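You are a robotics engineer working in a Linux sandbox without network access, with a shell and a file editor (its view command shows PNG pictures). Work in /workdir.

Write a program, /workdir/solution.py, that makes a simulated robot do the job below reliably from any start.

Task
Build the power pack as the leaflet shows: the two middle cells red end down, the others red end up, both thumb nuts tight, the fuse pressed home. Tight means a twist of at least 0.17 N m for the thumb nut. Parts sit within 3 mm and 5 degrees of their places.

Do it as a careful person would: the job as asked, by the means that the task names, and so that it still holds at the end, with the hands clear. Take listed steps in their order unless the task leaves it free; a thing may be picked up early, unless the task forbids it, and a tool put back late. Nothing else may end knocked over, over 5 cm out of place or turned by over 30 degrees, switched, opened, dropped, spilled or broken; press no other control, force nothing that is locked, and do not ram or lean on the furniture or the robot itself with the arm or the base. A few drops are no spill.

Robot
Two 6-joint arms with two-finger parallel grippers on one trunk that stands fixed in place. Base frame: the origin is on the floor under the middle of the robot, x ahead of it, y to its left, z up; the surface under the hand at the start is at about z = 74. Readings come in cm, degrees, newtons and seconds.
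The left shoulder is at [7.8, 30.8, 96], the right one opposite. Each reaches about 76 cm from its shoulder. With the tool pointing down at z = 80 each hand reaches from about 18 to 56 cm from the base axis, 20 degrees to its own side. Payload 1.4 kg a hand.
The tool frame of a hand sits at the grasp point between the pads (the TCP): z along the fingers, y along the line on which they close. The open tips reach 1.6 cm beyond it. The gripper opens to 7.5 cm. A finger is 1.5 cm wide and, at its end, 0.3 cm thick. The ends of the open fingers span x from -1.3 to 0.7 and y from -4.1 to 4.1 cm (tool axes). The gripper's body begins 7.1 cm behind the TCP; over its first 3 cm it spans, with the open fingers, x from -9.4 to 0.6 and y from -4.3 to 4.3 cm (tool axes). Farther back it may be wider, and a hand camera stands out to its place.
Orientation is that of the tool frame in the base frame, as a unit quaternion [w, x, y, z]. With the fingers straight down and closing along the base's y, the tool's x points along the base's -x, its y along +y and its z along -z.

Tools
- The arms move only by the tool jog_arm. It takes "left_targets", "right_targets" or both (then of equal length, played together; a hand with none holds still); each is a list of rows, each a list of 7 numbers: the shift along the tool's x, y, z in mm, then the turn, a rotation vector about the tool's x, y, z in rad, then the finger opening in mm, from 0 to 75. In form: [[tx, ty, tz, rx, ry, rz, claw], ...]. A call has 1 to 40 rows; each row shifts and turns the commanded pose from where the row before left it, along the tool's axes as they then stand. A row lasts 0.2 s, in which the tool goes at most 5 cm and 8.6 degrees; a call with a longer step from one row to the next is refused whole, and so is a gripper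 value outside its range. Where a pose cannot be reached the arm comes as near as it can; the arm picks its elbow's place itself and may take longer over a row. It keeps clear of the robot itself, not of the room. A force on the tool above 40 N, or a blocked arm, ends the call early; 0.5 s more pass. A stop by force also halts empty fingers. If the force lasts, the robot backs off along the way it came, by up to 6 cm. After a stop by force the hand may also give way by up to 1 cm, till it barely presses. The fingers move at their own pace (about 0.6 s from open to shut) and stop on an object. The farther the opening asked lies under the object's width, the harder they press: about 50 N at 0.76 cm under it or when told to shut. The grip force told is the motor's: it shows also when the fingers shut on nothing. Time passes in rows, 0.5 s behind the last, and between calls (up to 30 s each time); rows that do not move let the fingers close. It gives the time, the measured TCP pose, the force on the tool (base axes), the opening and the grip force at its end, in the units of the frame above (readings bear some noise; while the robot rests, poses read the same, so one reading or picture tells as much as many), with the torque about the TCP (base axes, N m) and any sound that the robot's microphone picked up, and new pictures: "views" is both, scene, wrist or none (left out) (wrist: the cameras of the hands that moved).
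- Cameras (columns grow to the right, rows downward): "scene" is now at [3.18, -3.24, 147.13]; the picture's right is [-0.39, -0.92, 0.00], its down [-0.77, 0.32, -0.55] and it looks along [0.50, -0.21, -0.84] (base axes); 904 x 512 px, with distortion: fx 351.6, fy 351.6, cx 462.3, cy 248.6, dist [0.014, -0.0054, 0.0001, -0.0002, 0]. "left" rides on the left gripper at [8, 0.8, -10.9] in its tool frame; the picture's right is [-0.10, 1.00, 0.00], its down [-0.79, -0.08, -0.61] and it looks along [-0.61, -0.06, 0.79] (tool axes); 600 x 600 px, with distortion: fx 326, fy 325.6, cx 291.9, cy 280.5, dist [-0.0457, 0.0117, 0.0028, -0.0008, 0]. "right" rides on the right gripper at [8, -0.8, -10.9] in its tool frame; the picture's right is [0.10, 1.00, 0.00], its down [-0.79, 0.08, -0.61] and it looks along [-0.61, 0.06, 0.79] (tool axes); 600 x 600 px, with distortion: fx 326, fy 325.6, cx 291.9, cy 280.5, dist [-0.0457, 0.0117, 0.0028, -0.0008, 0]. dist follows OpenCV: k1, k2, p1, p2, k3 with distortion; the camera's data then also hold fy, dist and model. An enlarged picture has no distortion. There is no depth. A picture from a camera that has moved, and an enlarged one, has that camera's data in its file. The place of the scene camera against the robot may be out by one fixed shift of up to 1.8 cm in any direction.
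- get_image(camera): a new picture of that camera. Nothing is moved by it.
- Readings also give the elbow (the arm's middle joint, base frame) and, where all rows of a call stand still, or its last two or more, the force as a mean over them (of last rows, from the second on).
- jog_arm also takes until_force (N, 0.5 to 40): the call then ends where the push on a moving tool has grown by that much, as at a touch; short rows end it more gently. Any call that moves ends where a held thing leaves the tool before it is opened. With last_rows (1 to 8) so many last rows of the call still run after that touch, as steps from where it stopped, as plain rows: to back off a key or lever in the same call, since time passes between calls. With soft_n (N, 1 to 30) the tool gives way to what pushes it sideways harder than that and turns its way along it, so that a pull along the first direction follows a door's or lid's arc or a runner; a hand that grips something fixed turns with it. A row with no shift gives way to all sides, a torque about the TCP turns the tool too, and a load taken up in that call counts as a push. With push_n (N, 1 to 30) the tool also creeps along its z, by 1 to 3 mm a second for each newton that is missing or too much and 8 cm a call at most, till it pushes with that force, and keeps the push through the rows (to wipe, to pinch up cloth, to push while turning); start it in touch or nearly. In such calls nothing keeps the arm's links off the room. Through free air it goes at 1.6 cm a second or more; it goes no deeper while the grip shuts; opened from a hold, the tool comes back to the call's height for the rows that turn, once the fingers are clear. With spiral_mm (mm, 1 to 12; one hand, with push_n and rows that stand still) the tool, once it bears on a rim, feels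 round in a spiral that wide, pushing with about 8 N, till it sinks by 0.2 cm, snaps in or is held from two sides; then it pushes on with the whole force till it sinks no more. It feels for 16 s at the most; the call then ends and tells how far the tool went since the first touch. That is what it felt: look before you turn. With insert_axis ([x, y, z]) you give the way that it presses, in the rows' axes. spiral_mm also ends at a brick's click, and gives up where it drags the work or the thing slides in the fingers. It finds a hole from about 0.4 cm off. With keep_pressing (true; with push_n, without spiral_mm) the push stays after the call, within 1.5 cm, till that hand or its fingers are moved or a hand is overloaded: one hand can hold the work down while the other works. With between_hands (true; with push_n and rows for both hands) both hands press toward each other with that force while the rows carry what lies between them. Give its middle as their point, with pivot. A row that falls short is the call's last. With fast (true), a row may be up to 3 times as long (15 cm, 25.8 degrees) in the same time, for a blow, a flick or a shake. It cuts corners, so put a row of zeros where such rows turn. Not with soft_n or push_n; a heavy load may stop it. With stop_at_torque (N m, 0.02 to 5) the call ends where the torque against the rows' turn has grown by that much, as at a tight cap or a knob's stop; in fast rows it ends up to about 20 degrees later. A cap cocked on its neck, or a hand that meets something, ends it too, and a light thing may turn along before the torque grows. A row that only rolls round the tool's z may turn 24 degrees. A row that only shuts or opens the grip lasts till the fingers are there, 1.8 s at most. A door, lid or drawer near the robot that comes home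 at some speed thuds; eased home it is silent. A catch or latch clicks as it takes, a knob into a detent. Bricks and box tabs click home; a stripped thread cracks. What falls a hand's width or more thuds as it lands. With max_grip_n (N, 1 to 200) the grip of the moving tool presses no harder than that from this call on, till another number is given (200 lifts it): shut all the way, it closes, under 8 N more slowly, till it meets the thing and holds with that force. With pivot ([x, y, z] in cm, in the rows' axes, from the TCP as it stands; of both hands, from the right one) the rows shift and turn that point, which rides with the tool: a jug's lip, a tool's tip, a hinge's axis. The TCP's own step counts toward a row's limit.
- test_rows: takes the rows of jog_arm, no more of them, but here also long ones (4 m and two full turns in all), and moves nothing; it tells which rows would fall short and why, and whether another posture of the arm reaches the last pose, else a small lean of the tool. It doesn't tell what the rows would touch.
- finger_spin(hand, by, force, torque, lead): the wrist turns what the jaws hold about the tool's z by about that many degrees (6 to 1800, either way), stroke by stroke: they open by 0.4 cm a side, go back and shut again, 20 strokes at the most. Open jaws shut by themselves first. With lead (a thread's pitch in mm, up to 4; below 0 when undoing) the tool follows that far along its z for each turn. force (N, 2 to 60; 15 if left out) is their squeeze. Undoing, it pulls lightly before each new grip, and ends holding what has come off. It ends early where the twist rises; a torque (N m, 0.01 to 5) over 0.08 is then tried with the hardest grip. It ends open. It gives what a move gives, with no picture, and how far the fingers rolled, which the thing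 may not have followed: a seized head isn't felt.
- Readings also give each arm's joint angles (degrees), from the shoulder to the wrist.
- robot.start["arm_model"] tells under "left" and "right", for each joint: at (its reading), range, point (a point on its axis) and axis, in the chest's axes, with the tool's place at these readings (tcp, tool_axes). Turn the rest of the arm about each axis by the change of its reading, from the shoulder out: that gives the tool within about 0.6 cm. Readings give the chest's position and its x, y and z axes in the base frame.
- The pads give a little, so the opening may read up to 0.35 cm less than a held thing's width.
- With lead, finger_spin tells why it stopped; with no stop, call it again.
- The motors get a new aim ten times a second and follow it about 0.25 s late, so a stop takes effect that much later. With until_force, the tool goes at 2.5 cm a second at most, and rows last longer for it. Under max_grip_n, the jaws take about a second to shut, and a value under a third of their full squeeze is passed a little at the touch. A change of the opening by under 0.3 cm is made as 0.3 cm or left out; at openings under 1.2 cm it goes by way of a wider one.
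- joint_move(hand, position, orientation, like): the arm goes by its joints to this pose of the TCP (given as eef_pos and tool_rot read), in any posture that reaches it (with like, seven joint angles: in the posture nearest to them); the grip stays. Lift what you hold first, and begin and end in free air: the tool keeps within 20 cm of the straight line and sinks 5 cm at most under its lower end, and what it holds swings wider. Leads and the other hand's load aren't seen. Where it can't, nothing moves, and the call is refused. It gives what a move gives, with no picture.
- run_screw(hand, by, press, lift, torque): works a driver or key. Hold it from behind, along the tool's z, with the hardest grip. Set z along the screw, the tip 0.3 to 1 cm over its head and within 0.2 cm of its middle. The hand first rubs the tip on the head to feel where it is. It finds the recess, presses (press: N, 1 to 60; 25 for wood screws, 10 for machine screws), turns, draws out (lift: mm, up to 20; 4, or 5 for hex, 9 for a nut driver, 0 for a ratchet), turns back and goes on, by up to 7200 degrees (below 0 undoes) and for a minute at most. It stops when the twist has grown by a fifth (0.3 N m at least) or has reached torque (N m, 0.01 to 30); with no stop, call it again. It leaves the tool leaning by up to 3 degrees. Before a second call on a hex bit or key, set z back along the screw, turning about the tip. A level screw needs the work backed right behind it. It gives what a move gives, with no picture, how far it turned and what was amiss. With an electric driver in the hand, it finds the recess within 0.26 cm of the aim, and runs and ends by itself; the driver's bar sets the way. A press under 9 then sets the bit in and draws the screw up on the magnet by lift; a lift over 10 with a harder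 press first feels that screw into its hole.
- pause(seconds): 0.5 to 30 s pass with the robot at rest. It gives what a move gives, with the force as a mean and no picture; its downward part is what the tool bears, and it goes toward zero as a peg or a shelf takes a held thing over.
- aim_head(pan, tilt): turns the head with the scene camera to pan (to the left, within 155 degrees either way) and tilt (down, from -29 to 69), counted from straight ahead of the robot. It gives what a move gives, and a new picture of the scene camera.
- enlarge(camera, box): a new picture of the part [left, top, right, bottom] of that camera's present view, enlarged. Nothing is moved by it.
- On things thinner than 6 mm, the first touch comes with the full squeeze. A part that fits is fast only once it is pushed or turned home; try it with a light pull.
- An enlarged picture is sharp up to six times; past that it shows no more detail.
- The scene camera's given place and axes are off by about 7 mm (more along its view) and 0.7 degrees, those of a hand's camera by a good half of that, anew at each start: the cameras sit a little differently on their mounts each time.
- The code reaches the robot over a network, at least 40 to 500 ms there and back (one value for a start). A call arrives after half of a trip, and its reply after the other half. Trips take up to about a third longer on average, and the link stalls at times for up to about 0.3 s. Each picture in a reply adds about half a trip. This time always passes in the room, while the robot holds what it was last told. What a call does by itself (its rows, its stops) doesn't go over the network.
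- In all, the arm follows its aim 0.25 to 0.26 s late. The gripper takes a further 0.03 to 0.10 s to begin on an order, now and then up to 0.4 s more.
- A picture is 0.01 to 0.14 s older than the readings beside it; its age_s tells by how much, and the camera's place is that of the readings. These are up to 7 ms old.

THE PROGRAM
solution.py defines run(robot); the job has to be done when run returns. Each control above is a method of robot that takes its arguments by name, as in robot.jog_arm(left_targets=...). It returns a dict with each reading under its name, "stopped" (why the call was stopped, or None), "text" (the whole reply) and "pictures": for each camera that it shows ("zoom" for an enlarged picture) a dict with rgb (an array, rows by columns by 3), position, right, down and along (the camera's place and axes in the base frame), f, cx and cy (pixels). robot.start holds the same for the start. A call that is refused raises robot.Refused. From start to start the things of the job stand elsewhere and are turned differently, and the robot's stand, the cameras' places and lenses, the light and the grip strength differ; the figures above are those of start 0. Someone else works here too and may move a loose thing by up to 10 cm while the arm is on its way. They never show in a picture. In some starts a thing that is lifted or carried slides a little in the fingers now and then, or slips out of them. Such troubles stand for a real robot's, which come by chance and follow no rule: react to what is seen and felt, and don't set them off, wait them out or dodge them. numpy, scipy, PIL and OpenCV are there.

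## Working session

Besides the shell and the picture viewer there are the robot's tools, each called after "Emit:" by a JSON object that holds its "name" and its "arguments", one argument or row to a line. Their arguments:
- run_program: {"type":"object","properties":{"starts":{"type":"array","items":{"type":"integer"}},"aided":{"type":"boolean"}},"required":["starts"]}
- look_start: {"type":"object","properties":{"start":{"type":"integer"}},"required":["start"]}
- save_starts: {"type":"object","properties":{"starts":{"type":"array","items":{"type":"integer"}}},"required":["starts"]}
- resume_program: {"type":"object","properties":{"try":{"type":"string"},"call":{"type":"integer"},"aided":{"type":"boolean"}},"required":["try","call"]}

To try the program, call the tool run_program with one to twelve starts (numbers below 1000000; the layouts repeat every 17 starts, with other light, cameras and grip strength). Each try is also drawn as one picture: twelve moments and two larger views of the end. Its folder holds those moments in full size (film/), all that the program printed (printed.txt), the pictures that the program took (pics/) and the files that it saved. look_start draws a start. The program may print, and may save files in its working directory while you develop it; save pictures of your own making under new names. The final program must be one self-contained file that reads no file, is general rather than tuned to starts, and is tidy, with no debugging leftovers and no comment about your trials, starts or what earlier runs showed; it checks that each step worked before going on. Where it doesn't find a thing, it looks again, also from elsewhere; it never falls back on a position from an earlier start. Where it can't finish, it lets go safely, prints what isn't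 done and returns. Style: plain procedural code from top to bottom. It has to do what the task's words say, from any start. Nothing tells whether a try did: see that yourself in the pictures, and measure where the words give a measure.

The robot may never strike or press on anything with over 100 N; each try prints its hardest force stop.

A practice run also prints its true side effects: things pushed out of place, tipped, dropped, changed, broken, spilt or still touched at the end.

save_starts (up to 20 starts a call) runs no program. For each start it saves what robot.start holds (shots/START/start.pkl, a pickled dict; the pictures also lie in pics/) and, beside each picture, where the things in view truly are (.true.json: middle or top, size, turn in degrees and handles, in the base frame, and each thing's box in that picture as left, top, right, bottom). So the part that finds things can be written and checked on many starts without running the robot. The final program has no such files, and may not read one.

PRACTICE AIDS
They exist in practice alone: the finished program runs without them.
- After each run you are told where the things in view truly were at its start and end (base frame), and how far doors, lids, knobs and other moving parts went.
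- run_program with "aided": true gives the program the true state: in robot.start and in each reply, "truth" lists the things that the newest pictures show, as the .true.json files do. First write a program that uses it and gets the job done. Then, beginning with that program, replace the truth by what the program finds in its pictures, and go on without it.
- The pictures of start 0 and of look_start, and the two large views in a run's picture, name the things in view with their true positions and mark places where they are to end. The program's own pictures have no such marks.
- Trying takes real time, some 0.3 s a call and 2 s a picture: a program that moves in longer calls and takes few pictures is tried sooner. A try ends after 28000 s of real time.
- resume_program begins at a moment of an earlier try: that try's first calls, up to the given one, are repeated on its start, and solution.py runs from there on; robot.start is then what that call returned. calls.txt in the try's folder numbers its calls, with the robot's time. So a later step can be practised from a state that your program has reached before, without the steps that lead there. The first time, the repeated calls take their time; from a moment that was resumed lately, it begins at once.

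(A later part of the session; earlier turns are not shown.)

```bash
cd /workdir/dev; cat src/d_kin.py src/e_arm.py; cat exp/common.py exp/full.py exp/drop_tail.py; cat dr.sh rs.sh lg.sh st.sh show.py
```

```text
# ----------------------------------------------------------------------------- the arms' geometry
# Joint angles are counted as on the right arm, with the wrist's sideways joint from its middle.
# The true angles are the readings plus OFFSET, which is found by calibration.

SIDE = {"left": 1, "right": -1}
OTHER = {"left": "right", "right": "left"}
LOW = np.array([-120, -60, 28, -86, -84, -115.0])
HIGH = np.array([120, 112, 171, 86, 84, 115.0])
OFFSET = {hand: np.zeros(6) for hand in SIDE}
AXES = (2, 1, 1, 1, 0, 2)


def link_frames(hand, q):
    """The frames of the six joints and of the tool."""
    steps = [pose(rz(q[0]), (6, 30 * SIDE[hand], 96)), pose(ry(q[1]), (2, 0, 0)), pose(ry(q[2]), (0, 0, 26.4)),
             pose(ry(q[3]), (-6, 0, 24.5)), pose(rx(q[4]), (0, 0, 7.4)), pose(rz(q[5])), pose(p=(4.4, 0, 16.625))]
    frames = [steps[0]]
    for step in steps[1:]:
        frames.append(frames[-1] @ step)
    return frames


def forward(hand, q):
    return link_frames(hand, q)[-1]


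def jacobian(hand, q):
    """The tool's shift (cm) and turn (degrees) in base axes for a degree of each joint."""
    frames = link_frames(hand, q)
    axes = np.array([F[:3, a] for F, a in zip(frames, AXES)])
    arms = frames[-1][:3, 3] - np.array([F[:3, 3] for F in frames[:6]])
    return np.r_[np.radians(np.cross(axes, arms).T), axes.T]


def inverse(hand, T):
    """The joint angles for a tool pose, or None where it is too far."""
    wrist = T[:3, 3] - T[:3, :3] @ (4.4, 0, 16.625) - (6, 30 * SIDE[hand], 96)
    q1 = np.degrees(np.arctan2(wrist[1], wrist[0]))
    M = rz(-q1) @ T[:3, :3]
    pitch = np.degrees(np.arctan2(M[0, 2], M[2, 2])) % 360
    q5 = np.degrees(np.arcsin(np.clip(-M[1, 2], -1, 1)))
    N = (ry(pitch) @ rx(q5)).T @ M
    out = np.hypot(wrist[0], wrist[1]) - 2 - 7.4 * np.sin(np.radians(pitch))
    up = wrist[2] - 7.4 * np.cos(np.radians(pitch))
    forearm = np.hypot(24.5, 6)
    c = (out ** 2 + up ** 2 - 26.4 ** 2 - forearm ** 2) / (2 * 26.4 * forearm)
    if abs(c) > 1:
        return None
    bend = np.arccos(c)
    q2 = np.degrees(np.arctan2(out, up) - np.arctan2(forearm * np.sin(bend), 26.4 + forearm * c))
    q3 = np.degrees(bend + np.arctan2(6, 24.5))
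    return np.array([q1, q2, q3, pitch - q2 - q3, q5, np.degrees(np.arctan2(N[1, 0], N[0, 0]))])


def room(hand, T):
    """How many degrees the joints keep from their limits at a tool pose; negative where it is out of reach."""
    q = inverse(hand, T)
    return -90.0 if q is None else float(np.minimum(q - OFFSET[hand] - LOW, HIGH + OFFSET[hand] - q).min())


def pointing(yaw, lean=0.0):
    """The tool pointing down with its camera toward -x, its tip leaning away from the camera, then turned by yaw."""
    return rz(yaw) @ ry(180 - lean)


def read_pose(reply, hand):
    w, x, y, z = reply[hand + "_tool_rot"]
    return pose(Rotation.from_quat([x, y, z, w]).as_matrix(), reply[hand + "_eef_pos"])


# ----------------------------------------------------------------------------- driving the arms
# The joints lag behind their aim by a band of friction. Every move leads each joint by that band,
# and ends by taking the lead away, so that the arm does not creep on.

BAND = np.array([0.35, 0.72, 0.72, 0.62, 0.68, 0.62])
LAG = np.array([0.05, 0.1, 0.08, 0.17, 0.17, 0.17])
STIFFNESS = np.array([1.4, 1.4, 1.4, 0.175, 0.175, 0.12])
ROW_TIME = 0.2


class Trouble(Exception):
    """A step did not go as planned."""


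def need(fact, trouble):
    if not fact:
        raise Trouble(trouble)


def make_arm(robot, hand):
    """An arm's state: its true joint angles q, its aim in the readings' terms, how far it sags, and what it holds."""
    read, lens = inverse(hand, read_pose(robot.start, hand)), robot.start["pictures"][hand]
    mount = inv(read_pose(robot.start, hand)) @ camera_frame(lens)
    return dict(robot=robot, hand=hand, q=read, aim=read, offset=OFFSET[hand], band=BAND.copy(), sag=np.zeros(6),
                lens=lens, mount=mount, given_mount=mount, claw=7.5, claw_told=7.5, width=robot.start[hand + "_grip_width"], held=None)


def tool(arm):
    return forward(arm["hand"], arm["q"])


def take_reply(arm, reply):
    read = inverse(arm["hand"], read_pose(reply, arm["hand"]))
    if read is None:
        read = np.array(reply[arm["hand"] + "_joint angles"])[[0, 1, 3, 4, 5, 6]] - (0, 0, 0, 0, 90, 0)
        read[[0, 4, 5]] *= -SIDE[arm["hand"]]
    arm.update(q=read + arm["offset"], width=reply[arm["hand"] + "_grip_width"], reply=reply)
    arm["snap_heard"] = arm.get("snap_heard") or "snap" in reply["text"]


def send(arm, aims, **options):
    """Sends a series of joint aims as rows, after one for the fingers if they are to move. Gives why the arm stopped early, or None."""
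    hand, rows, ends, last = arm["hand"], [], [], arm["aim"]
    stride = 3 if options.get("fast") else 1
    for aim in [last] * (arm["claw"] != arm["claw_told"]) + list(aims):
        d = difference(forward(hand, last), forward(hand, aim))
        n = int(max(np.linalg.norm(d[:3]) / 4.8, np.degrees(np.linalg.norm(d[3:])) / 8.3) / stride) + 1
        for k in range(n):
            d = difference(*(forward(hand, last + (aim - last) * j / n) for j in (k, k + 1)))
            rows.append([*(10 * d[:3]).tolist(), *d[3:].tolist(), 10 * float(arm["claw"])])
        ends += between(last, aim, n)
        last = aim
    for first in range(0, len(rows), 40):
        arm.update(aim=ends[first:first + 40][-1], claw_told=arm["claw"])
        reply = arm["robot"].jog_arm(**{hand + "_targets": rows[first:first + 40]}, views="none", **options)
        take_reply(arm, reply)
        stopped = reply["stopped"] or ("it fell short" if "out of reach" in reply["text"] else None)
        if stopped:
            take_reply(arm, arm["robot"].pause(seconds=0.8))
            arm["aim"] = arm["q"] - arm["offset"] - arm["sag"]
            return stopped
    return None


def drive(arm, path, wait=2, free=True, press=0.0, **options):
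    """Follows joint angles, one set to a row, bearing straight down with press newtons.

    In free air, the miss at the end is learnt from."""
    path = np.r_[[arm["q"]], path]
    load = -press * np.degrees(jacobian(arm["hand"], path[-1])[2]) / 100 / STIFFNESS
    speed = np.gradient(np.r_[path, path[-1:]], axis=0)[:-1] / ROW_TIME
    speed[[0, -1]] = 0
    way, run, aims = np.zeros(6), np.zeros(6), []
    for k, q in enumerate(path):
        step = path[min(k + 1, len(path) - 1)] - path[max(k - 1, 0)]
        turned = (abs(step) > 0.04) & (np.sign(step) != way)
        way = np.where(turned, np.sign(step), way)
        run = np.where(turned, 0, run) + abs(q - path[max(k - 1, 0)])
        band = arm["band"] + (0, 0.95 * max(np.sin(np.radians(q[1])), 0), 0, 0, 0, 0)
        aims.append(q + way * band + LAG * speed[k])
    stopped = send(arm, np.array(aims + aims[-1:] * wait + [path[-1]]) + load - arm["offset"] - arm["sag"], **options)
    if free and not stopped:
        lost = arm["q"] - path[-1]
        arm["aim"] = arm["aim"] + np.where(abs(lost) > 4, lost, 0)
        miss = np.where(run > 0.7, arm["q"] - path[-1], 0).clip(-0.8, 0.8)
        arm["sag"] = np.clip(arm["sag"] + 0.6 * miss, -3, 3)
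        arm["band"] = np.clip(arm["band"] - 0.1 * way * miss, 0.6 * BAND, 1.6 * BAND)
    need(not has_lost(arm) and "left the tool" not in str(stopped), "something has slipped out of the %s hand" % arm["hand"])
    return stopped


def has_lost(arm):
    """Whether the fingers have shut further than what they were holding would let them."""
    return arm["held"] and arm["width"] < max(arm["grip"]["width"] - 0.7, 0.35)


def renew_aim(arm):
    """Makes the place where an arm stands its aim. Rows only tell changes, so the aim as reckoned here may drift."""
    hand, reply = arm["hand"], arm["reply"]
    with contextlib.suppress(arm["robot"].Refused):
        arm["reply"] = arm["robot"].joint_move(hand=hand, position=list(reply[hand + "_eef_pos"]),
                                               orientation=list(reply[hand + "_tool_rot"]), like=list(reply[hand + "_joint angles"]))
        arm.update(aim=arm["q"] - arm["offset"], sag=np.zeros(6))
        take_reply(arm, arm["reply"])


def between(a, b, n=None):
    """Joint angles on the way from a to b, without a."""
    n = n or int(abs(b - a).max() / 3) + 1
    return [a + (b - a) * k / n for k in range(1, n + 1)]


def straight(hand, A, B):
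    """Joint angles along a straight line between two tool poses, or None where it leaves the arm's reach."""
    d = difference(A, B)
    n = int(max(np.linalg.norm(d[:3]), np.degrees(np.linalg.norm(d[3:])) / 3)) + 1
    path = [inverse(hand, nudge(A, d * k / n)) for k in range(1, n + 1)]
    return None if any(q is None for q in path) else path


def paced(arm, path, speed):
    """One set of joint angles to a row along a path, easing in and out of speed (cm/s)."""
    path = np.r_[[arm["q"]], path]
    poses = [forward(arm["hand"], q) for q in path]
    steps = np.array([difference(A, B) for A, B in zip(poses, poses[1:])])
    rows = np.max([np.linalg.norm(steps[:, :3], axis=1) / (speed * ROW_TIME),
                   np.degrees(np.linalg.norm(steps[:, 3:], axis=1)) / min(7.2, 0.7 * speed),
                   abs(np.diff(path, axis=0)).max(1) / 9], axis=0)
    done = np.r_[0, np.cumsum(rows + 1e-6)]
    n = int(done[-1] + 2.6)
    pace = np.minimum(1, np.minimum(np.arange(n) + 1.2, np.arange(n)[::-1] + 0.7) / 2.2)
    return np.array([np.interp(np.cumsum(pace) / pace.sum() * done[-1], done, joint) for joint in path.T]).T


def set_fingers(arm, opening):
    arm["claw"] = float(np.clip(opening, 0, 7.5))
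    send(arm, [arm["aim"]])


def steering(arm, goal):
    """The changes of the turret, shoulder, wrist and roll that take the held part to the place and heading of goal.

    Also gives the part's shift for a degree of each joint."""
    T, J, used = tool(arm) @ arm["hold"], jacobian(arm["hand"], arm["q"]), [0, 1, 3, 5]
    shift = J[:3] + np.cross(np.radians(J[3:].T), T[:3, 3] - tool(arm)[:3, 3]).T
    miss = np.r_[goal[:3, 3] - T[:3, 3], np.degrees(rotvec(goal[:3, :3] @ T[:3, :3].T))[2]]
    change = np.zeros(6)
    change[used] = np.linalg.solve(np.r_[shift, J[5:]][:, used], miss)
    return change, shift


def trim(arm, goal, span, within):
    """Sets the joints so that lowering the shoulder alone takes the held part, out to span, to the pose goal.

    Joints stick when they are moved by a little, so those that are off back away and come in afresh.
    Tells whether any had to."""
    change, shift = steering(arm, goal)
    sideways = np.linalg.norm(shift - np.outer(shift[:, 1], shift[2] / shift[2, 1]), axis=0)
    off = abs(change) * (sideways + (0, 0, 0, 0, 0, np.radians(span))) > within
    if off.any():
        there = arm["q"] + off * change
        away = there + off * (0.9, 0, 0, np.copysign(1.7, shift[2, 3]), 0, 1.4)
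        drive(arm, between(arm["q"], away, 2) + [away] + between(away, there, 4))
    return off.any()


def dip(arm, goal, depth):
    """Lowers the shoulder alone, until the held part is by depth below the pose goal."""
    change, shift = steering(arm, goal)
    drive(arm, between(arm["q"], arm["q"] + (0, change[1] - depth / shift[2, 1], 0, 0, 0, 0), 4), free=False)


def hover(arm, T, height):
    """Goes to where the shoulder alone lowers the tool by height to T. The turret has play, so it comes from one side."""
    q = inverse(arm["hand"], T)
    need(q is not None, "a place is out of the %s arm's reach" % arm["hand"])
    q[1] += height / jacobian(arm["hand"], q)[2, 1]
    away = q + (0.9, -1.2, 0, 0, 0, 0)
    drive(arm, [*paced(arm, between(arm["q"], away), 6), *between(away, q, 4)])


# ----------------------------------------------------------------------------- room for the hands

def body_of(solids):
    """Solids gathered for distance tests."""
    points, planes = [], []
    for s in solids:
        edges = s["edges"][:, :3]
        points.append(move_points(s["frame"], edges[::1 + len(edges) // 110]))
        planes.append(s["planes"] * (1, 1, 1, -1) @ inv(s["frame"]))
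    sizes = np.array([len(p) for p in planes])
    return dict(points=np.concatenate(points), planes=np.concatenate(planes), starts=np.cumsum(sizes) - sizes)


def outside(body, points):
    """How far the nearest of the points lies outside a body; a little less than that by its corners."""
    if not len(points):
        return np.inf
    heights = body["planes"][:, :3] @ points.T + body["planes"][:, 3:]
    return float(np.maximum.reduceat(heights, body["starts"]).min())


@functools.lru_cache(200)
def hand_solids(opening):
    return fingers(opening) + PALM + WRIST


@functools.lru_cache(200)
def hand_body(opening):
    return body_of(hand_solids(opening))


def moved(body, T):
    points = move_points(T, body["points"])
    return dict(body, points=points, planes=body["planes"] @ inv(T), low=points.min(0), high=points.max(0))


def gap(body, obstacles, enough=3.0):
    """The room between a body and other bodies, counted no further than enough."""
    for other in obstacles:
        if enough > 0 and (other["low"] < body["high"] + enough).all() and (other["high"] > body["low"] - enough).all():
            for a, b in ((body, other), (other, body)):
                near = ((b["points"] > a["low"] - enough) & (b["points"] < a["high"] + enough)).all(1)
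                enough = min(enough, outside(a, b["points"][near]))
    return enough

import pickle,time,os,sys,base64,zlib
np.set_printoptions(precision=2,suppress=True,linewidth=200)
NAME={'base':'pack base','cell':'cell','frame':'spacer frame','wide cap':'wide contact cap','narrow cap':'narrow contact cap','board':'protection board','nut':'thumb nut','fuse':'fuse'}
DBG=dict(t=0,n=0,calls=0,truth=None,pics=[],shots=True,keep=False)
LOG=open('log.txt','w')
def log(*a): print('[%d|%.0f]'%(DBG['calls'],DBG['t']),*a,file=LOG,flush=True)
def say(*a): log(*a); print('[%.0f]'%DBG['t'],*a)
class Spy:
    def __init__(s,r): s.r=r; s.start=r.start; s.Refused=r.Refused
    def __getattr__(s,k):
        f=getattr(s.r,k)
        def g(**kw):
            out=f(**kw); DBG['calls']+=1; DBG['t']=out.get('time_s',DBG['t']); DBG['last']=out
            if out.get('truth'): DBG['truth']=out['truth']
            if out.get('stopped'): log('STOP',k,out['stopped'])
            extra=[l for l in out.get('text','').split('\n') if not l.startswith(('time_s','left_','right_','chest','head','right joints','left joints','stopped','picture','zoom')) and l.strip()]
            if k=='jog_arm' and extra: log('TEXT',' | '.join(extra)[:300])
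            for key in out:
                if 'sound' in key or 'heard' in key: log('SOUND',out[key])
            return out
        return g
def truth(name,t=None,all=False):
    t=t or DBG['truth'] or []; t=t['things'] if isinstance(t,dict) else t
    return [x for x in t if all or x['name']==name]
def tpose(t): return pose(rz(t['yaw']),(*t['centre'][:2],t['foot_top_z'][0]))
def dd(A,B):
    d=difference(A,B); return np.r_[d[:3],np.degrees(d[3:])].round(2)
def shot(pic,items,label):
    if not DBG['shots']: return
    im=(255*(np.clip(pic['image'],0,255)/255)**.8).astype(np.uint8)[...,::-1].copy(); view=inv(pic['frame'])
    for k,(shape,T,others) in enumerate(items):
        p,o,c,b=contour(shape,view@T,others)
        for u in project(pic,move_points(view@T,p)):
            if abs(u).max()<5000: cv2.circle(im,(int(u[0]*16),int(u[1]*16)),14,[(255,0,255),(0,255,255),(255,255,0)][k%3],-1,cv2.LINE_AA,4)
    cv2.putText(im,'%d %s'%(DBG['calls'],label),(5,22),0,.7,(0,255,255),2)
    DBG['n']+=1
    if DBG.get('keep'): pickle.dump((dict(pic,image=pic['image'].round().clip(0,255).astype(np.uint8),items=None),items,label,DBG.get('seats')),open('p%03d.pkl'%DBG['n'],'wb'))
    cv2.imwrite('d%03d_%d.jpg'%(DBG['n'],DBG['calls']),im,[1,85])
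_fit=fit; _track=track
def fit(picture,shape,T,about,spread,others,reaches=(.6,.25)):
    out=_fit(picture,shape,T,about,spread,others,reaches); DBG['fits']=DBG.get('fits',[])[-20:]+[(out[1],out[0],shape,others)]; return out
def track(picture,shape,T,turns,reach,things,spread,axes=np.eye(3),slack=0.25):
    out=_track(picture,shape,T,turns,reach,things,spread,axes,slack)
    if 'own' in picture: DBG['tracks']=DBG.get('tracks',[])[-1:]+[(picture,shape,T,turns,reach,[dict(t) for t in things],spread,axes,slack)]
    return out
def dump(bench):
    save(bench,'end%d'%DBG['calls']); pickle.dump(DBG.get('tracks'),open('tracks%d.pkl'%DBG['calls'],'wb'))
def traced(name):
    f=globals()[name]
    def g(*a,**k):
        log('>',name,*[x.get('hand') or x.get('name') or x.get('kind') for x in a if isinstance(x,dict) and 'things' not in x and 'image' not in x])
        return f(*a,**k)
    globals()[name]=g
for _n in ('pick_up','put_down','hand_over','slide_base','survey','clear_hands','tighten','tamp','drag','renew_aim'): traced(_n)
def best_fit(T):
    c=[f for f in DBG['fits'] if np.allclose(f[1],T,atol=2e-3)]
    return c[-1] if c else max(DBG['fits'],key=lambda f:f[0])
_see_hold=see_hold
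def see_hold(bench,arm,picture,margin=.05):
    DBG['fits']=[]; h=arm['hold']
    try: return _see_hold(bench,arm,picture,margin)
    finally:
        s,T,shape,others=best_fit(tool(arm)@arm['hold'])
        log('  hold',arm['held']['kind'],'score',[round(f[0],2) for f in DBG['fits']],'change',dd(np.eye(4),arm['hold']@inv(h)),'vs grip',dd(np.eye(4),arm['hold']@arm['grip']['tool']),'w',arm['width'])
        picture['items']=[(shape,T,others)]
        if picture['f']>650 or s<.6: shot(picture,picture['items'],'hold %.2f'%s)
_see_pack=see_pack
def see_pack(bench,picture,reach=0.0):
    DBG['fits']=[]; B=bench['base']['pose']; DBG['seats']=[(t['kind'],t['seat']) for t in mounted(bench)]
    try: _see_pack(bench,picture,reach)
    finally:
        s,T,shape,others=best_fit(bench['base']['pose'])
        log('  pack score',[round(f[0],2) for f in DBG['fits']],'change',dd(B@pose(p=5*UP),bench['base']['pose']@pose(p=5*UP)))
        shot(picture,picture.get('items',[])+[(shape,T,others)],'pack %.2f'%s)
_locate=locate
def locate(bench,picture,thing,reach):
    DBG['fits']=[]; A=thing['pose']; ok=_locate(bench,picture,thing,reach)
    if DBG['fits']:
        s,T,shape,others=best_fit(thing['pose'])
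        log('  locate',thing['kind'],ok,[round(f[0],2) for f in DBG['fits']],'moved',thing['pose'][:3,3]-A[:3,3],'turn',dd(A,thing['pose'])[3:],'at',thing['pose'][:3,3])
        if reach>1.5: shot(picture,[(shape,T,others)],'locate %.2f'%s)
    return ok
_grasp=grasp
def grasp(arm,part,grip,T,up,rise):
    try: _grasp(arm,part,grip,T,up,rise)
    finally: log('  grasp',arm['hand'],part['kind'],'lean',grip['lean'],'miss',dd(tool(arm),T),'w',arm['width'],'q',arm['q'].round())
def save(bench,name):
    b=dict(bench,robot=None,arms=[dict(a,robot=None,reply=None,lens=dict(a['lens'],rgb=np.zeros(a['lens']['rgb'].shape[:2]+(0,)))) for a in bench['arms']])
    pickle.dump((b,DBG['calls']),open('%s.pkl'%name,'wb')); log('SAVED',name,'call',DBG['calls'])
def load(robot,path):
    b,DBG['calls']=pickle.loads(zlib.decompress(base64.b64decode(STATE))) if path is None else pickle.load(open(path,'rb'))
    b['robot']=robot
    for t in b['things']:
        t['pose']=rigid(t['pose'])
        if 'seat' in t: t['seat']=rigid(t['seat']); t.setdefault('step',min(STEPS,key=lambda s:np.linalg.norm((s['seat']-t['seat'])[:3,3])+99*(s['kind']!=t['kind']))['name'])
    for a in b['arms']:
        a.setdefault('sag',np.zeros(6)); a.setdefault('claw_told',a['claw']); a['robot']=robot; OFFSET[a['hand']]=a['offset']
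        if a['held']: a['grip']=GRIPS[a['held']['kind']][a['grip']['name']]
    return b
_overview=overview
def overview(robot):
    p=_overview(robot); pickle.dump(dict(pic=dict(p,rgb=p['rgb'].round().astype(np.uint8)),truth=truth(None,all=True)),open('ov%d.pkl'%DBG['calls'],'wb')); return p
def seat_miss(bench,arm,seat):
    P=inv(bench['base']['pose'])@tool(arm)@arm['hold']
    return np.r_[P[:3,3]-seat[:3,3],np.degrees(rotvec(P[:3,:3]@seat[:3,:3].T))].round(2)
_enter=enter
def enter(bench,arm,step,seat,shift):
    ok=_enter(bench,arm,step,seat,shift); log(' ENTER',step['name'],np.round(shift,2),ok,seat_miss(bench,arm,seat),arm['reply'][arm['hand']+'_force']); return ok
_sink=sink
def sink(bench,arm,seat):
    ok=_sink(bench,arm,seat); log(' SINK',ok,seat_miss(bench,arm,seat),arm['reply'][arm['hand']+'_force']); return ok
_print=print
def print(*a,**k):
    if 'file' not in k and a and a[0]=='Trouble:':
        log('TROUBLE',*a[1:]); import traceback; log('   at',' < '.join('%s'%f.name for f in traceback.extract_tb(sys.exc_info()[2])[::-1] if f.name not in('g','need')))
        if DBG.get('bench'): dump(DBG['bench'])
        return _print('[%.0f] T:'%DBG['t'],str(a[1])[:70])
    _print(*a,**k)
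_trim=trim
def trim(arm,goal,span,within):
    c,s=steering(arm,goal); log('   trim',(c*np.linalg.norm(s-np.outer(s[:,1],s[2]/s[2,1]),axis=0))[[0,3]],c[5].round(2)); return _trim(arm,goal,span,within)
_seat_error=seat_error
def seat_error(bench,arm,part):
    DBG['fits']=[]; r=_seat_error(bench,arm,part); log(' SEAT',part['kind'],r[0],'tilt %.1f'%r[1],[round(f[0],2) for f in DBG['fits']]); return r
_swing=swing
def swing(arm,nut,turns,heights=(0,),press=0.0):
    _swing(arm,nut,turns,heights,press); r=arm['reply']; h=arm['hand']
    at=turn_of(arm,nut,np.array(turns,float))
    log('   swing',np.round(turns),'P',press,'at %.1f'%at,'w',arm['width'],'off',dd(on_nut(nut,at),tool(arm))[:3],r[h+'_force'],'T',r[h+'_ft_torque'][2])
_see_nut=see_nut
def see_nut(bench,arm,nut,swung=0):
    _see_nut(bench,arm,nut,swung); B=bench['base']['pose']; log('  nut left %.3f'%(nut['seat'][2,3]-NUT_HOME),B[:2,3],np.degrees(np.arctan2(B[1,0],B[0,0])).round(1),nut.get('twists'))
_plan_slide=plan_slide
def plan_slide(bench):
    t=time.time(); path,parts=_plan_slide(bench); f=lambda B:(B[:2,3].round(1),np.degrees(np.arctan2(B[1,0],B[0,0])).round(),round(awkwardness(B),1))
    log('PLAN',f(bench['base']['pose']),path and f(path[-1]),[(p['kind'],p['pose'][:2,3].round()) for p in parts],'%.1fs'%(time.time()-t)); return path,parts
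def light(pic): return dict(pic,image=pic['image'].round().clip(0,255).astype(np.uint8),covered=pic['covered'].astype(np.uint8),items=None)
_seek=seek
def seek(picture,kind,things,place):
    t=time.process_time(); T,s=_seek(picture,kind,things,place)
    pickle.dump((light(picture),kind,[dict(x) for x in things],place,T,s),open('seek%d.pkl'%DBG['calls'],'wb'))
    log('  SEEK',kind,'near',place.round(1),'score %.2f'%s,*(() if T is None else (middle_of(dict(kind=kind,pose=T)).round(1),'up',T[:3,2])),'cpu %.0f'%(time.process_time()-t),'TRUE',[np.round(x['centre'],1).tolist() for x in truth(NAME[kind]) if np.hypot(*(np.array(x['centre'][:2])-place[:2]))<9])
    shot(picture,[] if T is None else [(KINDS[kind]['shape'],T,in_sight(picture,T,10,things))],'seek %.2f'%s); return T,s
_size_up=size_up
def size_up(bench,part,eye):
    DBG['fits']=[]; a=middle_of(part); _size_up(bench,part,eye); m=middle_of(part)
    log('  SIZE',part['kind'],a.round(1),'->',m.round(2),'up',part['pose'][:3,2],[round(f[0],2) for f in DBG['fits']],'TRUE',[np.round(x['centre'],2).tolist() for x in truth(NAME[part['kind']]) if np.linalg.norm(np.array(x['centre'])-m)<4])
    if DBG.get('tracks') and DBG['fits']: s,T,shape,others=best_fit(part['pose']); shot(DBG['tracks'][-1][0],[(shape,T,others)],'size %.2f'%s)
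_look_for=look_for
def look_for(bench,arm,kinds):
    p=hand_picture(arm,0,0,np.inf); pickle.dump((light(p),missing(bench,kinds),[dict(x) for x in bench['things']],bench['table'],truth(None,all=True)),open('wide%d.pkl'%DBG['calls'],'wb'))
    _look_for(bench,arm,kinds)
FROM=None
_persist=persist; _open=open_bench; _run=run; _solve=solve_offsets; _find=find_missing
def solve_offsets(arms,sightings,base):
    r=_solve(arms,sightings,base); log('  calib',len(sightings),'rms %.2f'%r[1],r[0][:3,3]); return r
def find_missing(bench,picture,kinds,least=.58):
    n=len(bench['things']); _find(bench,picture,kinds,least)
    log('  found',[(t['kind'],middle_of(t).round(1).tolist()) for t in bench['things'][n:]],'missing',missing(bench,COUNTS))
    shot(picture,[(shape_of(t),t['pose'],[]) for t in bench['things'] if np.linalg.norm(t['pose'][:3,3]-picture['frame'][:3,3])>15 and (inv(picture['frame'])@t['pose'])[2,3]>10],'find')
def open_bench(robot,arms):
    if FROM:
        b=load(robot,FROM); DBG['skip']=b.get('done',0); DBG['bench']=b
        for a in b['arms']: a['lens']=dict(a['lens'],rgb=np.zeros((600,600,0)))
        if b.get('trouble'): DBG['retry']=True
        b.setdefault('last_seen',{})
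        return b
    b=DBG['bench']=_open(robot,arms); b['done']=0; save(b,'s0'); return b
def persist(bench,action,*d):
    if DBG.get('skip'): DBG['skip']-=1; return True
    if DBG.pop('retry',0): bench['trouble']=False; clear_hands(bench); survey(bench); holder(bench) or hunt(bench,missing(bench,PARTS))
    log('==',action.__name__,d and d[0]['name']); ok=_persist(bench,action,*d)
    if ok: bench['done']+=1; save(bench,'s%d'%bench['done'])
    return ok
def dump(bench):
    bench['trouble']=True; save(bench,'t%d'%DBG['calls']); bench['trouble']=False; pickle.dump(DBG.get('tracks'),open('tracks%d.pkl'%DBG['calls'],'wb'))
def run(robot):
    try: _run(Spy(robot))
    except Exception:
        import traceback; log(traceback.format_exc()); _print(traceback.format_exc()[-500:])
        if DBG.get('bench'): dump(DBG['bench'])
_make_arm=make_arm
def make_arm(robot,hand): return None if FROM else _make_arm(robot,hand)

# ---- injected slips
import inspect,random
RNG=random.Random(SEED+int(time.time()*1e3))
_clear=clear_hands
def clear_hands(bench):
    DBG['troubles']=DBG.get('troubles',0)+1
    if DBG['troubles']>4: raise RuntimeError('given up')
    _clear(bench)
_getattr=Spy.__getattr__
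def spy_get(s,k):
    f=_getattr(s,k)
    if k!='jog_arm': return f
    def g(**kw):
        b=DBG.get('bench'); ph=DBG.get('phase')
        if b and ph:
            hand='left' if 'left_targets' in kw else 'right'; arm=b['arms'][hand=='left']; rows=kw[hand+'_targets']
            st=[x.function for x in inspect.stack(0)]
            want={'lift':('pick_up','lift'),'fly':('bring','fly'),'near':('bring','fly'),'side':('bring','glide'),'down':('enter',),'trim':('trim',),'meet':('hand_over','fly')}[ph]
            if arm['held'] and arm['held']['kind']!='base' and len(rows)>5 and all(w in st for w in want) and (ph!='near' or len(rows)<40):
                n=len(rows)-3; i=RNG.randrange(max(n-7,1),n) if ph=='near' else RNG.randrange(1,n)
                rows=[list(r) for r in rows[:i+3]]
                for r in rows[i:]: r[6]=min(10*arm['width']+9,75)
                DBG['phase']=None
                f(**dict(kw,**{hand+'_targets':rows})); out=f(**{hand+'_targets':[[0]*7]*2},views='none')
                s.joint_move(hand=hand,position=list(out[hand+'_eef_pos']),orientation=list(out[hand+'_tool_rot']),like=list(out[hand+'_joint angles']))
                say('INJECT',ph,arm['held']['kind'],'row',i,'of',n+3,np.round(out[hand+'_eef_pos'],1))
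                return dict(out,stopped='the held thing left the tool')
        return f(**kw)
    return g
Spy.__getattr__=spy_get
_persist2=persist
def persist(bench,action,*d):
    if not DBG.get('skip') and d and action.__name__=='seat_part' and not DBG.get('retry'):
        k=d[0]['kind']; opts=PHASES or ['lift','fly','fly','near','near','down','down']+['side']*2*(k in('frame','wide cap','board'))+['meet']*2*(k=='fuse' or 'middle' in d[0]['name'])
        if PHASES=='low': opts=['lift','down','down']+['side']*(k in('frame','wide cap','board'))+['trim']*(k!='cell')
        DBG['phase']=RNG.choice(opts) if k!='cell' or RNG.random()<.7 else None; DBG['troubles']=0
    if not DBG.get('skip') and bench['done']>=UNTIL: return False
    return _persist2(bench,action,*d)
#!/bin/bash
# dr.sh SEED UNTIL PHASES [RUN ckpt] : build with injected slips
cd /workdir/dev; ./rs.sh $4 $5 >/tmp/rs.out; grep SAVED /tmp/rs.out
(cat exp/full.py; echo "SEED=$1; UNTIL=$2; PHASES=$3"; cat exp/drop_tail.py) > exp/drop.py; ./build.sh drop
#!/bin/bash
# rs.sh RUN checkpoint : builds for resume ; rs.sh alone: builds for a whole run
cd /workdir/dev
if [ -z "$1" ]; then sed -i "1s#.*#FROM=None#" exp/full.py; else sed -i "1s#.*#FROM='/workdir/runs/$1/$2.pkl'#" exp/full.py; grep "SAVED $2 " ../runs/$1/log.txt; fi
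./build.sh full
#!/bin/bash
# lg.sh RUN from to [grep -v pattern]
awk -F'[][|]' -v a=$2 -v b=$3 '$2>=a&&$2<=b' /workdir/runs/$1/log.txt | sed 's/np.float64//g; s/array//g; s/  */ /g; s/\[ /[/g' | grep -v "SAVED" | grep -Ev "${4:-XXXX}" | cut -c1-${W:-170}
#!/bin/bash
# st.sh RUNPREFIX : a short summary for each try
for d in /workdir/runs/$1*; do l=$d/log.txt; echo "$(basename $d): enters $(grep -c ENTER $l) trims $(grep -c ' trim' $l) renew $(grep -c renew_aim $l) drag $(grep -c '> drag' $l) tamp $(grep -c '> tamp' $l) putdown $(grep -c '> put_down' $l) fails: $(grep 'ENTER' $l | grep False | grep -v fuse | awk '{print $3 $4}' | uniq -c | tr -s ' \n' ' ') fuse $(grep -c 'ENTER fuse' $l) snd $(grep SOUND $l | awk '{print $3}' | tr '\n' ' ')"; grep "TROUBLE\|STOP" $l | cut -c1-120; done
import sys,glob,cv2
sys.path.insert(0,'/workdir/dev')
from mont import mont
run=sorted(glob.glob('/workdir/runs/*%s*'%sys.argv[1]))[-1]
fs=[]
for a in sys.argv[2:]:
    if a.isdigit(): fs+=glob.glob(run+'/d%03d_*.jpg'%int(a))
    elif '-' in a and a.replace('-','').isdigit(): 
        x,y=map(int,a.split('-')); fs+=[f for k in range(x,y+1) for f in glob.glob(run+'/d%03d_*.jpg'%k)]
    else: fs+=sorted(glob.glob(run+'/'+a))
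print([f.split('/')[-1] for f in fs])
n=len(fs); cols=1 if n==1 else 2 if n<=4 else 3 if n<=9 else 4
mont([cv2.imread(f) for f in fs],cols,'/workdir/dev/a.png',{1:800,2:560,3:430,4:350}[cols])
```

```bash
cd /workdir/dev; cat src/f_calib.py src/l_base.py; cat lib.py t_seek.py; ls /workdir/runs | tail -12; ls /workdir/runs/046_start13 | head -80
```

```text
# ----------------------------------------------------------------------------- looking with the hands

SIGHT = unit(np.array([-0.42, 0.0, 0.91]))


def corners_of(shape, T):
    return np.concatenate([move_points(T @ s["frame"], s["corners"]) for s in shape])


def grid(reach, step, heights=(0.0,)):
    ticks = np.arange(-round(reach / step), round(reach / step) + 1) * step
    return np.array([(x, y, z) for x in ticks for y in ticks for z in heights if np.hypot(x, y) <= reach + step / 2])


def hand_picture(arm, u, v, half):
    """A square from a hand's camera, enlarged, with the camera's calibrated pose and the fingers that are in the way."""
    size = min(arm["lens"]["rgb"].shape[:2])
    half = int(np.clip(half, size / 8, size / 2))
    u, v = np.clip((u, v), half, size - half).astype(int).tolist()
    reply = arm["robot"].enlarge(camera=arm["hand"], box=[u - half, v - half, u + half, v + half])
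    picture = prepare(reply["pictures"]["zoom"])
    own = placed(hand_outline(round(arm["width"], 1)), inv(arm["mount"]))
    return dict(picture, frame=tool(arm) @ arm["mount"], own=own, covered=coverage(picture, own))


@functools.lru_cache(200)
def hand_outline(opening):
    return fingers(opening + 0.1, 0.1) + PALM


def look(arm, points, margin=1.5):
    """A picture from a hand's camera that takes in these places."""
    lens = arm["lens"]
    seen = move_points(inv(tool(arm) @ arm["mount"]), points)
    uv = np.clip(project(lens, seen), 0, lens["rgb"].shape[0])
    half = np.ptp(uv, axis=0).max() / 2 + margin * lens["f"] / max(seen[:, 2].mean(), 5)
    return hand_picture(arm, *(uv.min(0) + uv.max(0)) / 2, half)


def coverage(picture, solids):
    """Marks the pixels that these solids, given in the camera's frame, cover."""
    mask = np.zeros(picture["image"].shape[:2], np.float32)
    for s in solids:
        corners = move_points(s["frame"], s["corners"])
        corners = corners[corners[:, 2] > 0.5]
        if len(corners) > 2:
            cv2.fillConvexPoly(mask, cv2.convexHull(project(picture, corners).clip(-4000, 4000).astype(np.int32)), 1)
    return mask


def sighting_poses(hand, target, count):
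    """Joint angles, as unlike each other as may be, from which a hand's camera sees a target from the robot's side."""
    options = []
    bearing = np.degrees(np.arctan2(target[1] - 30 * SIDE[hand], target[0] - 6))
    for turn, lean, sway, height in itertools.product(range(-90, 91, 15), (-10, 5, 20, 35), (-15, 0, 15), (17, 21)):
        R = rz(bearing + turn) @ rx(sway) @ pointing(0, lean)
        sight, camera = R @ SIGHT, R @ (8, 0, -10.9)
        distance = (TABLE + height + camera[2] - target[2]) / max(-sight[2], 0.01)
        T = pose(R, target - distance * sight - camera)
        front = move_points(T, hand_body(7.5)["points"])[:, 0].max()
        if distance < 40 and room(hand, T) > 6 and T[0, 3] > 20 and front < target[0] + 5 and T[1, 3] * SIDE[hand] > -18:
            options.append(inverse(hand, T))
    if len(options) <= count:
        return options
    options = np.array(options)
    chosen = [options[np.argmin(np.linalg.norm(options - options.mean(0), axis=1))]]
    while len(chosen) < count:
        apart = np.linalg.norm((options[:, None] - np.array(chosen)) * (1, 1, 1, 1, 1, 0.7), axis=2)
        chosen.append(options[apart.min(1).argmax()])
    return sorted(chosen, key=lambda q: q[5] * SIDE[hand])


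def find_fingers(arm, pictures):
    """Sets the camera's place on the hand from the fingers' outline in pictures with different backgrounds."""
    picture = dict(pictures[0], image=np.percentile([p["image"] for p in pictures], 75, axis=0).astype(np.float32))
    del picture["covered"]
    shape, expected = fingertips(), inv(arm["mount"])
    T = search(picture, shape, [expected], grid(1.0, 0.1, (-1, -0.5, 0, 0.5, 1)), slack=0.12, keep=1)[0][1]
    T, score, _ = refine(picture, shape, T, expected, (0.5, 0.5, 0.5, 0.02, 0.02, 0.02), reach=0.3)
    arm["fingers"] = (T, np.array([0.06, 0.04, 0.1])) if score > 0.6 else (expected, np.full(3, 0.35))


def solve_offsets(arms, sightings, base):
    """Fits the joints' offsets, the cameras' mounts and the base's place to all sightings of the base."""

    def unpack(x):
        fits = {arm["hand"]: (v[:6], inv(nudge(arm["fingers"][0], np.r_[v[6:9], np.radians(v[9:])])))
                for arm, v in zip(arms, x[4:].reshape(-1, 12))}
        return fits, pose(p=x[:3]) @ base @ pose(rz(x[3]))

    def misses(x):
        fits, place = unpack(x)
        out = [x[:4] / (0.7, 0.7, 0.03, 0.4)]
        out += [v / np.r_[[2.5] * 6, arm["fingers"][1], [0.3] * 3] for arm, v in zip(arms, x[4:].reshape(-1, 12))]
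        for hand, read, seen in sightings:
            d = difference(forward(hand, read + fits[hand][0]) @ fits[hand][1] @ seen, place)
            out.append(np.r_[d[:3] / (0.06, 0.06, 0.08), np.degrees(d[3:]) / 0.25])
        return np.concatenate(out)

    result = least_squares(misses, np.zeros(4 + 12 * len(arms)), loss="soft_l1", f_scale=2)
    fits, place = unpack(result.x)
    for arm in arms:
        offset, arm["mount"] = fits[arm["hand"]]
        arm["q"] = arm["q"] - arm["offset"] + offset
        arm["offset"][:] = offset
    return place, float(np.sqrt(np.mean(result.fun[-6 * len(sightings):] ** 2)))


def park_pose(hand):
    return inverse(hand, pose(pointing(0), (22, 45 * SIDE[hand], 100)))


def calibrate(arms, base):
    """Looks at the base from several postures of each arm to learn where the hands and cameras truly are."""
    sightings, expected = [], base
    for arm in arms:
        arm.update(q=arm["q"] - arm["offset"], mount=arm["given_mount"], fingers=(inv(arm["given_mount"]), np.full(3, 0.35)))
        arm["offset"][:] = 0
    for arm in arms:
        lens, pictures, before = arm["lens"], [], len(sightings)
        for q in sighting_poses(arm["hand"], base[:3, 3] + 2 * UP, 5):
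            drive(arm, paced(arm, between(arm["q"], q), 20))
            picture = hand_picture(arm, lens["cx"], lens["cy"] - 0.2 * lens["f"], 0.58 * lens["f"])
            pictures.append(picture)
            view = inv(picture["frame"])
            starts = [view @ expected @ pose(rz(turn)) for turn in (-6, 0, 6)]
            fits = []
            for _, T in search(picture, BASE, starts, grid(5, 0.3, (-2, 0, 2)), slack=0.3, keep=2):
                for reach in (1.0, 0.3):
                    T, score, _ = refine(picture, BASE, T, T, (2, 2, 2, 4, 4, 4), picture["own"], reach)
                fits.append((score, T))
            score, T = max(fits, key=lambda fit: fit[0])
            if score > 0.6:
                sightings.append((arm["hand"], arm["q"] - arm["offset"], T))
                expected, _ = solve_offsets(arms, sightings, base)
        drive(arm, paced(arm, between(arm["q"], park_pose(arm["hand"])), 20))
        need(len(sightings) >= before + 3, "the %s hand's camera does not see the base" % arm["hand"])
        find_fingers(arm, pictures)
    place, misfit = solve_offsets(arms, sightings, base)
    need(misfit < 3.5, "the looks at the base do not agree")
    return place


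# ----------------------------------------------------------------------------- drawing the base near

TOLLS = dict.fromkeys(GRIPS, 1) | {"board": 2.5, "frame": 1.5}


def awkwardness(T):
    """How hard it is for the hands to work on a base at T; nil where all of it lies well within reach."""
    x, y, _ = move_points(T, [(*at, 0) for at in POSTS + SOCKETS]).T
    return max(np.hypot(x - 6, 30 - abs(y)).max() - 42, 0) ** 2 / 4 + max(29 - x.min(), 0) ** 2 / 3


def slide_path(A, B):
    d = difference(A, B)
    n = int(max(np.linalg.norm(d[:3]) / 1.5, np.degrees(abs(d[5])) / 8)) + 1
    return [nudge(A, d * k / n) for k in range(n + 1)]


def plan_slide(bench):
    """The base's poses on the way to the best place for the work, and the parts that lie in that way."""
    start, things = bench["base"]["pose"], standing(bench, pack(bench))
    rim = np.argwhere(cv2.morphologyEx(bench["bare"], cv2.MORPH_GRADIENT, np.ones((2, 2))))[::3, ::-1] / MAP_SCALE + MAP_CORNER
    clouds = [move_points(thing["pose"], kind_body(thing["kind"])["points"])[::3, :2] for thing in things] + [rim]
    points, firsts = np.concatenate(clouds), np.cumsum([0] + [len(cloud) for cloud in clouds[:-1]])
    tolls = np.array([t.get("toll", TOLLS.get(t["kind"], 99)) for t in things] + [99])

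    def gaps(T):
        return np.minimum.reduceat((abs((points - T[:2, 3]) @ T[:2, :2]) - BASE[0]["corners"].max(0)[:2]).max(1), firsts)

    options, at_start = [], gaps(start)
    for x, y, turn in itertools.product(np.arange(29, 46, 1.5), np.arange(-24, 25, 1.5), (0, -12, 12, -25, 25, -45, 45, -70, 70)):
        T = pose(rz(turn) @ start[:3, :3], (x, y, start[2, 3]))
        options.append((awkwardness(T) + 1.2 + np.linalg.norm(T[:3, 3] - start[:3, 3]) / 20 + (turn / 40) ** 2, T))
    best = (awkwardness(start), [], [])
    for cost, T in sorted(options, key=lambda option: option[0]):
        if cost >= best[0]:
            break
        path = slide_path(start, T)
        hit = np.any([gaps(P) < np.minimum(1.4, at_start - 0.3 + 0.12 * k) for k, P in enumerate(path)], axis=0)
        hit |= gaps(T) < np.where(tolls < 99, 2.0, 0)
        if cost + tolls[hit].sum() < best[0]:
            best = (cost + tolls[hit].sum(), path, [thing for thing, bad in zip(things, hit) if bad])
    return best[1:]


def slide_base(bench, path):
    """Takes the base by a post and slides it over the table, as far along a path as one grip will go."""
    base, around, options = bench["base"], obstacles(bench, pack(bench)), []
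    for hand, grip in itertools.product(SIDE, GRIPS["base"]):
        plan = stance(hand, "base", base["pose"], grip, obstacles(bench), 2.0, 8)
        poses = [T @ grip["tool"] for T in path] if plan else []
        poses = list(itertools.takewhile(lambda T: room(hand, T) > 3 and gap(hand_at(T, 3), around) > 0.8, poses))
        while poses and room(hand, lifted(poses[-1], 8, -poses[-1][:3, 2])) < 1:
            poses.pop()
        if len(poses) > 1:
            options.append((plan["cost"] + strain(min(room(hand, T) for T in poses)) + 3 * (len(path) - len(poses)), plan, len(poses)))
    need(options, "no hand can draw the base nearer")
    _, plan, count = min(options, key=lambda option: option[0])
    arm, grip = bench["arms"][plan["hand"] == "left"], plan["grip"]
    arm["claw"] = grip["width"] + 2.0
    bench["tried"].append(grip)
    travel(bench, arm, lifted(plan["tool"], 8, plan["up"]))
    see_pack(bench, close_look(bench, arm, [base], 2.0), 2.0)
    grasp(arm, base, grip, base["pose"] @ grip["tool"], plan["up"], 8)
    end = pose(path[count - 1][:3, :3] @ path[0][:3, :3].T @ base["pose"][:3, :3], np.r_[path[count - 1][:2, 3], base["pose"][2, 3]])
    joints = [inverse(arm["hand"], T @ inv(arm["hold"])) for T in slide_path(base["pose"], end)[1:]]
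    stopped = drive(arm, paced(arm, [q for q in joints if q is not None], 4), free=False)
    set_base(bench, level(tool(arm) @ arm["hold"]))
    release(arm, -tool(arm)[:3, 2], 8, 2.0)
    see_pack(bench, close_look(bench, arm, [base], 3.0), 3.0)
    need(not stopped, "the base does not slide")


def shut_in(bench, T):
    """The loose parts that the finished pack at T would keep the hands from."""
    built = [body_at(step["kind"], T @ step["seat"]) for step in STEPS[:-1]] + [body_at("base", T)]
    near = [thing for thing in standing(bench, pack(bench)) if thing["kind"] in GRIPS and "toll" not in thing
            and np.linalg.norm(thing["pose"][:2, 3] - T[:2, 3]) < 20]
    picks = [best_pick(thing["kind"], thing["pose"], obstacles(bench, [thing] + pack(bench)) + built) for thing in near]
    return [thing for thing, pick in zip(near, picks) if not pick]


def last_job(bench, kind, T):
    """The job of the last part of a kind, with the base at T."""
    step = [step for step in STEPS if step["kind"] == kind][-1]
    return make_job(bench, kind, T @ step["seat"], step["rise"])


def set_aside(bench, parts, T):
    """Moves one of these parts to where it is not in the way, and at hand for a base at T.

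    If there is no room for any of them, they are to be shunned."""
    picks = [(best_pick(part["kind"], part["pose"], obstacles(bench, [part]), hands=[hand]), part) for part in parts for hand in SIDE]
    options = []
    for plan, part in sorted((pick for pick in picks if pick[0]), key=lambda pick: pick[0]["total"]):
        if not options or part is options[0][2]:
            job = last_job(bench, part["kind"], T)
            put = best_rest(bench, part, plan["hand"], plan["grip"], job, (ROOMY, SCANT))
            options += [(plan["total"] + put["total"], plan, part, job)] if put else []
    if options:
        _, plan, part, job = min(options, key=lambda option: option[0])
        pick_up(bench, part, plan)
        if holder(bench):
            put_down(bench, holder(bench), job)
    else:
        for part in parts:
            part["toll"] = 99


def ready_base(bench):
    """Brings the base to where the hands can work on it, after clearing the way."""
    if not holder(bench):
        hunt(bench, PARTS)
    for _ in range(14):
        path, parts = plan_slide(bench)
        end = (path or [bench["base"]["pose"]])[-1]
        bench["reserved"] *= 0
        for T, margin in [(T, 1.4) for T in path] + [(end, 2.0)]:
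            footprint(move_points(T, prism(outline_box(8.15 + margin, 4.43 + margin), 0, 1, "none", step=9)["corners"]), bench["reserved"])
        parts = parts or shut_in(bench, end)
        if holder(bench):
            put_down(bench, holder(bench), last_job(bench, holder(bench)["held"]["kind"], end))
        elif parts:
            set_aside(bench, parts, end)
        elif path:
            slide_base(bench, path)
        else:
            return
    raise Trouble("the base does not get within reach")
import glob,pickle,sys,time,os,json
for _f in sorted(glob.glob('/workdir/dev/src/*.py')): exec(compile(open(_f).read(),_f,'exec'))
np.set_printoptions(precision=2,suppress=True,linewidth=200)
sys.path.insert(0,'/workdir/dev')
from mont import mont
def overlay(pic,items,others=(),crop=True,scale=1,gamma=0.8):
    im=(255*(np.clip(pic['image'],0,255)/255)**gamma).astype(np.uint8)[...,::-1].copy()
    if scale!=1: im=cv2.resize(im,None,fx=scale,fy=scale,interpolation=cv2.INTER_CUBIC)
    U=[]
    for k,(shape,T) in enumerate(items):
        p,o,c,b=contour(shape,T,others); uv=(project(pic,move_points(T,p))+.5)*scale-.5; U.append(uv)
        for u in uv:
            if abs(u).max()<5000: cv2.circle(im,(int(u[0]*16),int(u[1]*16)),12,[(255,0,255),(0,255,255),(255,255,0)][k%3],-1,cv2.LINE_AA,4)
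    if crop and sum(len(u) for u in U):
        U=np.concatenate(U); a=np.maximum(U.min(0)-25,0).astype(int); b=(U.max(0)+25).astype(int)
        if (b-a).min()>10 and a[0]<im.shape[1]-10 and a[1]<im.shape[0]-10: im=im[a[1]:b[1],a[0]:b[0]]
    return im
def undist(p,zoom=1.5,box=None):
    h,w=p['rgb'].shape[:2]; K=np.array([[p['f'],0,p['cx']],[0,p['fy'],p['cy']],[0,0,1]]); K2=K.copy(); K2[1,1]=p['f']; K2[:2]*=zoom
    m=cv2.initUndistortRectifyMap(K,np.array(p['dist']),None,K2,(int(w*zoom),int(h*zoom)),cv2.CV_32FC1)
    return dict(p,rgb=cv2.remap(p['rgb'],*m,cv2.INTER_CUBIC),f=K2[0,0],cx=K2[0,2],cy=K2[1,2])
def loadb(run,name):
    b,_=pickle.load(open(sorted(glob.glob('/workdir/runs/%s*/%s.pkl'%(run,name)))[-1],'rb'))
    for a in b['arms']:
        OFFSET[a['hand']]=a['offset']
        if a['held']: a['grip']=GRIPS[a['held']['kind']][a['grip']['name']]
    return b
def readpic(f):
    j=json.load(open(f[:-4]+'.json')); j=j.get('camera_data',j)
    return dict(j,rgb=cv2.imread(f)[...,::-1].copy(),f=j.get('f',j.get('fx')))
class Replay:
    def __init__(s,run,k=0):
        fs=sorted(glob.glob(sorted(glob.glob('/workdir/runs/%s*'%run))[-1]+'/pics/*.png')); i=[n for n,f in enumerate(fs) if 'scene' in f and '/000' not in f][k]; s.fs=fs[i:]
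    def aim_head(s,**k): return dict(pictures=dict(scene=readpic(s.fs.pop(0))))
    def enlarge(s,**k): return dict(pictures=dict(zoom=readpic(s.fs.pop(0))))
def loadd(name):
    b,_=pickle.load(open('/tmp/dry/%s.pkl'%name,'rb'))
    for a in b['arms']:
        OFFSET[a['hand']]=a['offset']
        if a['held']: a['grip']=GRIPS[a['held']['kind']][a['grip']['name']]
    return b
def drawb(b,extra=()):
    im=np.dstack([b['bare']*90+40,b['bare']*90+40+b['reserved']*60,b['bare']*90+40]).astype(np.uint8)
    for t in sorted(b['things'],key=lambda t:t['kind'] in GRIPS):
        m=footprint(corners_of(shape_of(t),t['pose'])); im[m>0]={'base':(0,0,255),'rest':(60,120,160),'holder':(200,200,200),'leaflet':(90,90,90),'cell':(0,200,0),'fuse':(0,140,255),'nut':(0,255,255)}.get(t['kind'],(255,200,100))
    for c in extra: im[footprint(c)>0]=(255,0,255)
    return np.ascontiguousarray(im.transpose(1,0,2)[::-1,::-1])
exec(open('/workdir/dev/lib.py').read())
b=loadb('044_start57','s2')
tr=pickle.load(open('/workdir/runs/044_start57/tracks223.pkl','rb'))
print(len(tr)); pic=tr[-1][0]
print([ (t['kind'],t['pose'][:3,3].round(1)) for t in tr[-1][5]][:30], pic['f'], pic['frame'][:3,3])
things=tr[-1][5]
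t=time.time(); P=odd_places(pic,'cell',things); print(P,time.time()-t)
for p in P[:2]:
    t=time.time(); T,s=seek(pic,'cell',things,p); print(s,T,time.time()-t)
043_start49
043_start56
044_start52
044_start53
044_start57
044_start58
044_start59
044_start61
045_start11
045_start12
046_start13
046_start16
calls.txt
d001_29.jpg
d002_31.jpg
d003_44.jpg
d004_48.jpg
d005_50.jpg
d006_55.jpg
d007_62.jpg
d008_66.jpg
d009_84.jpg
d010_87.jpg
d011_89.jpg
d012_91.jpg
d013_96.jpg
d014_98.jpg
d015_111.jpg
d016_111.jpg
d017_114.jpg
d018_119.jpg
d019_123.jpg
d020_127.jpg
d021_130.jpg
d022_139.jpg
d023_142.jpg
d024_146.jpg
d025_151.jpg
d026_153.jpg
d027_157.jpg
d028_159.jpg
d029_176.jpg
d030_179.jpg
d031_180.jpg
d032_182.jpg
d033_184.jpg
d034_187.jpg
d035_206.jpg
d036_209.jpg
d037_211.jpg
d038_215.jpg
d039_222.jpg
d040_225.jpg
d041_228.jpg
d042_233.jpg
d043_236.jpg
d044_241.jpg
d045_245.jpg
d046_262.jpg
d047_265.jpg
d048_266.jpg
d049_268.jpg
d050_271.jpg
d051_276.jpg
d052_279.jpg
d053_289.jpg
d054_292.jpg
d055_297.jpg
d056_302.jpg
d057_306.jpg
d058_310.jpg
d059_315.jpg
d060_319.jpg
d061_324.jpg
d062_327.jpg
d063_330.jpg
d064_335.jpg
d065_339.jpg
d066_347.jpg
d067_364.jpg
d068_367.jpg
d069_368.jpg
d070_369.jpg
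d071_371.jpg
d072_374.jpg
d073_375.jpg
d074_376.jpg
d075_380.jpg
d076_383.jpg
d077_387.jpg
d078_390.jpg
d079_394.jpg
```

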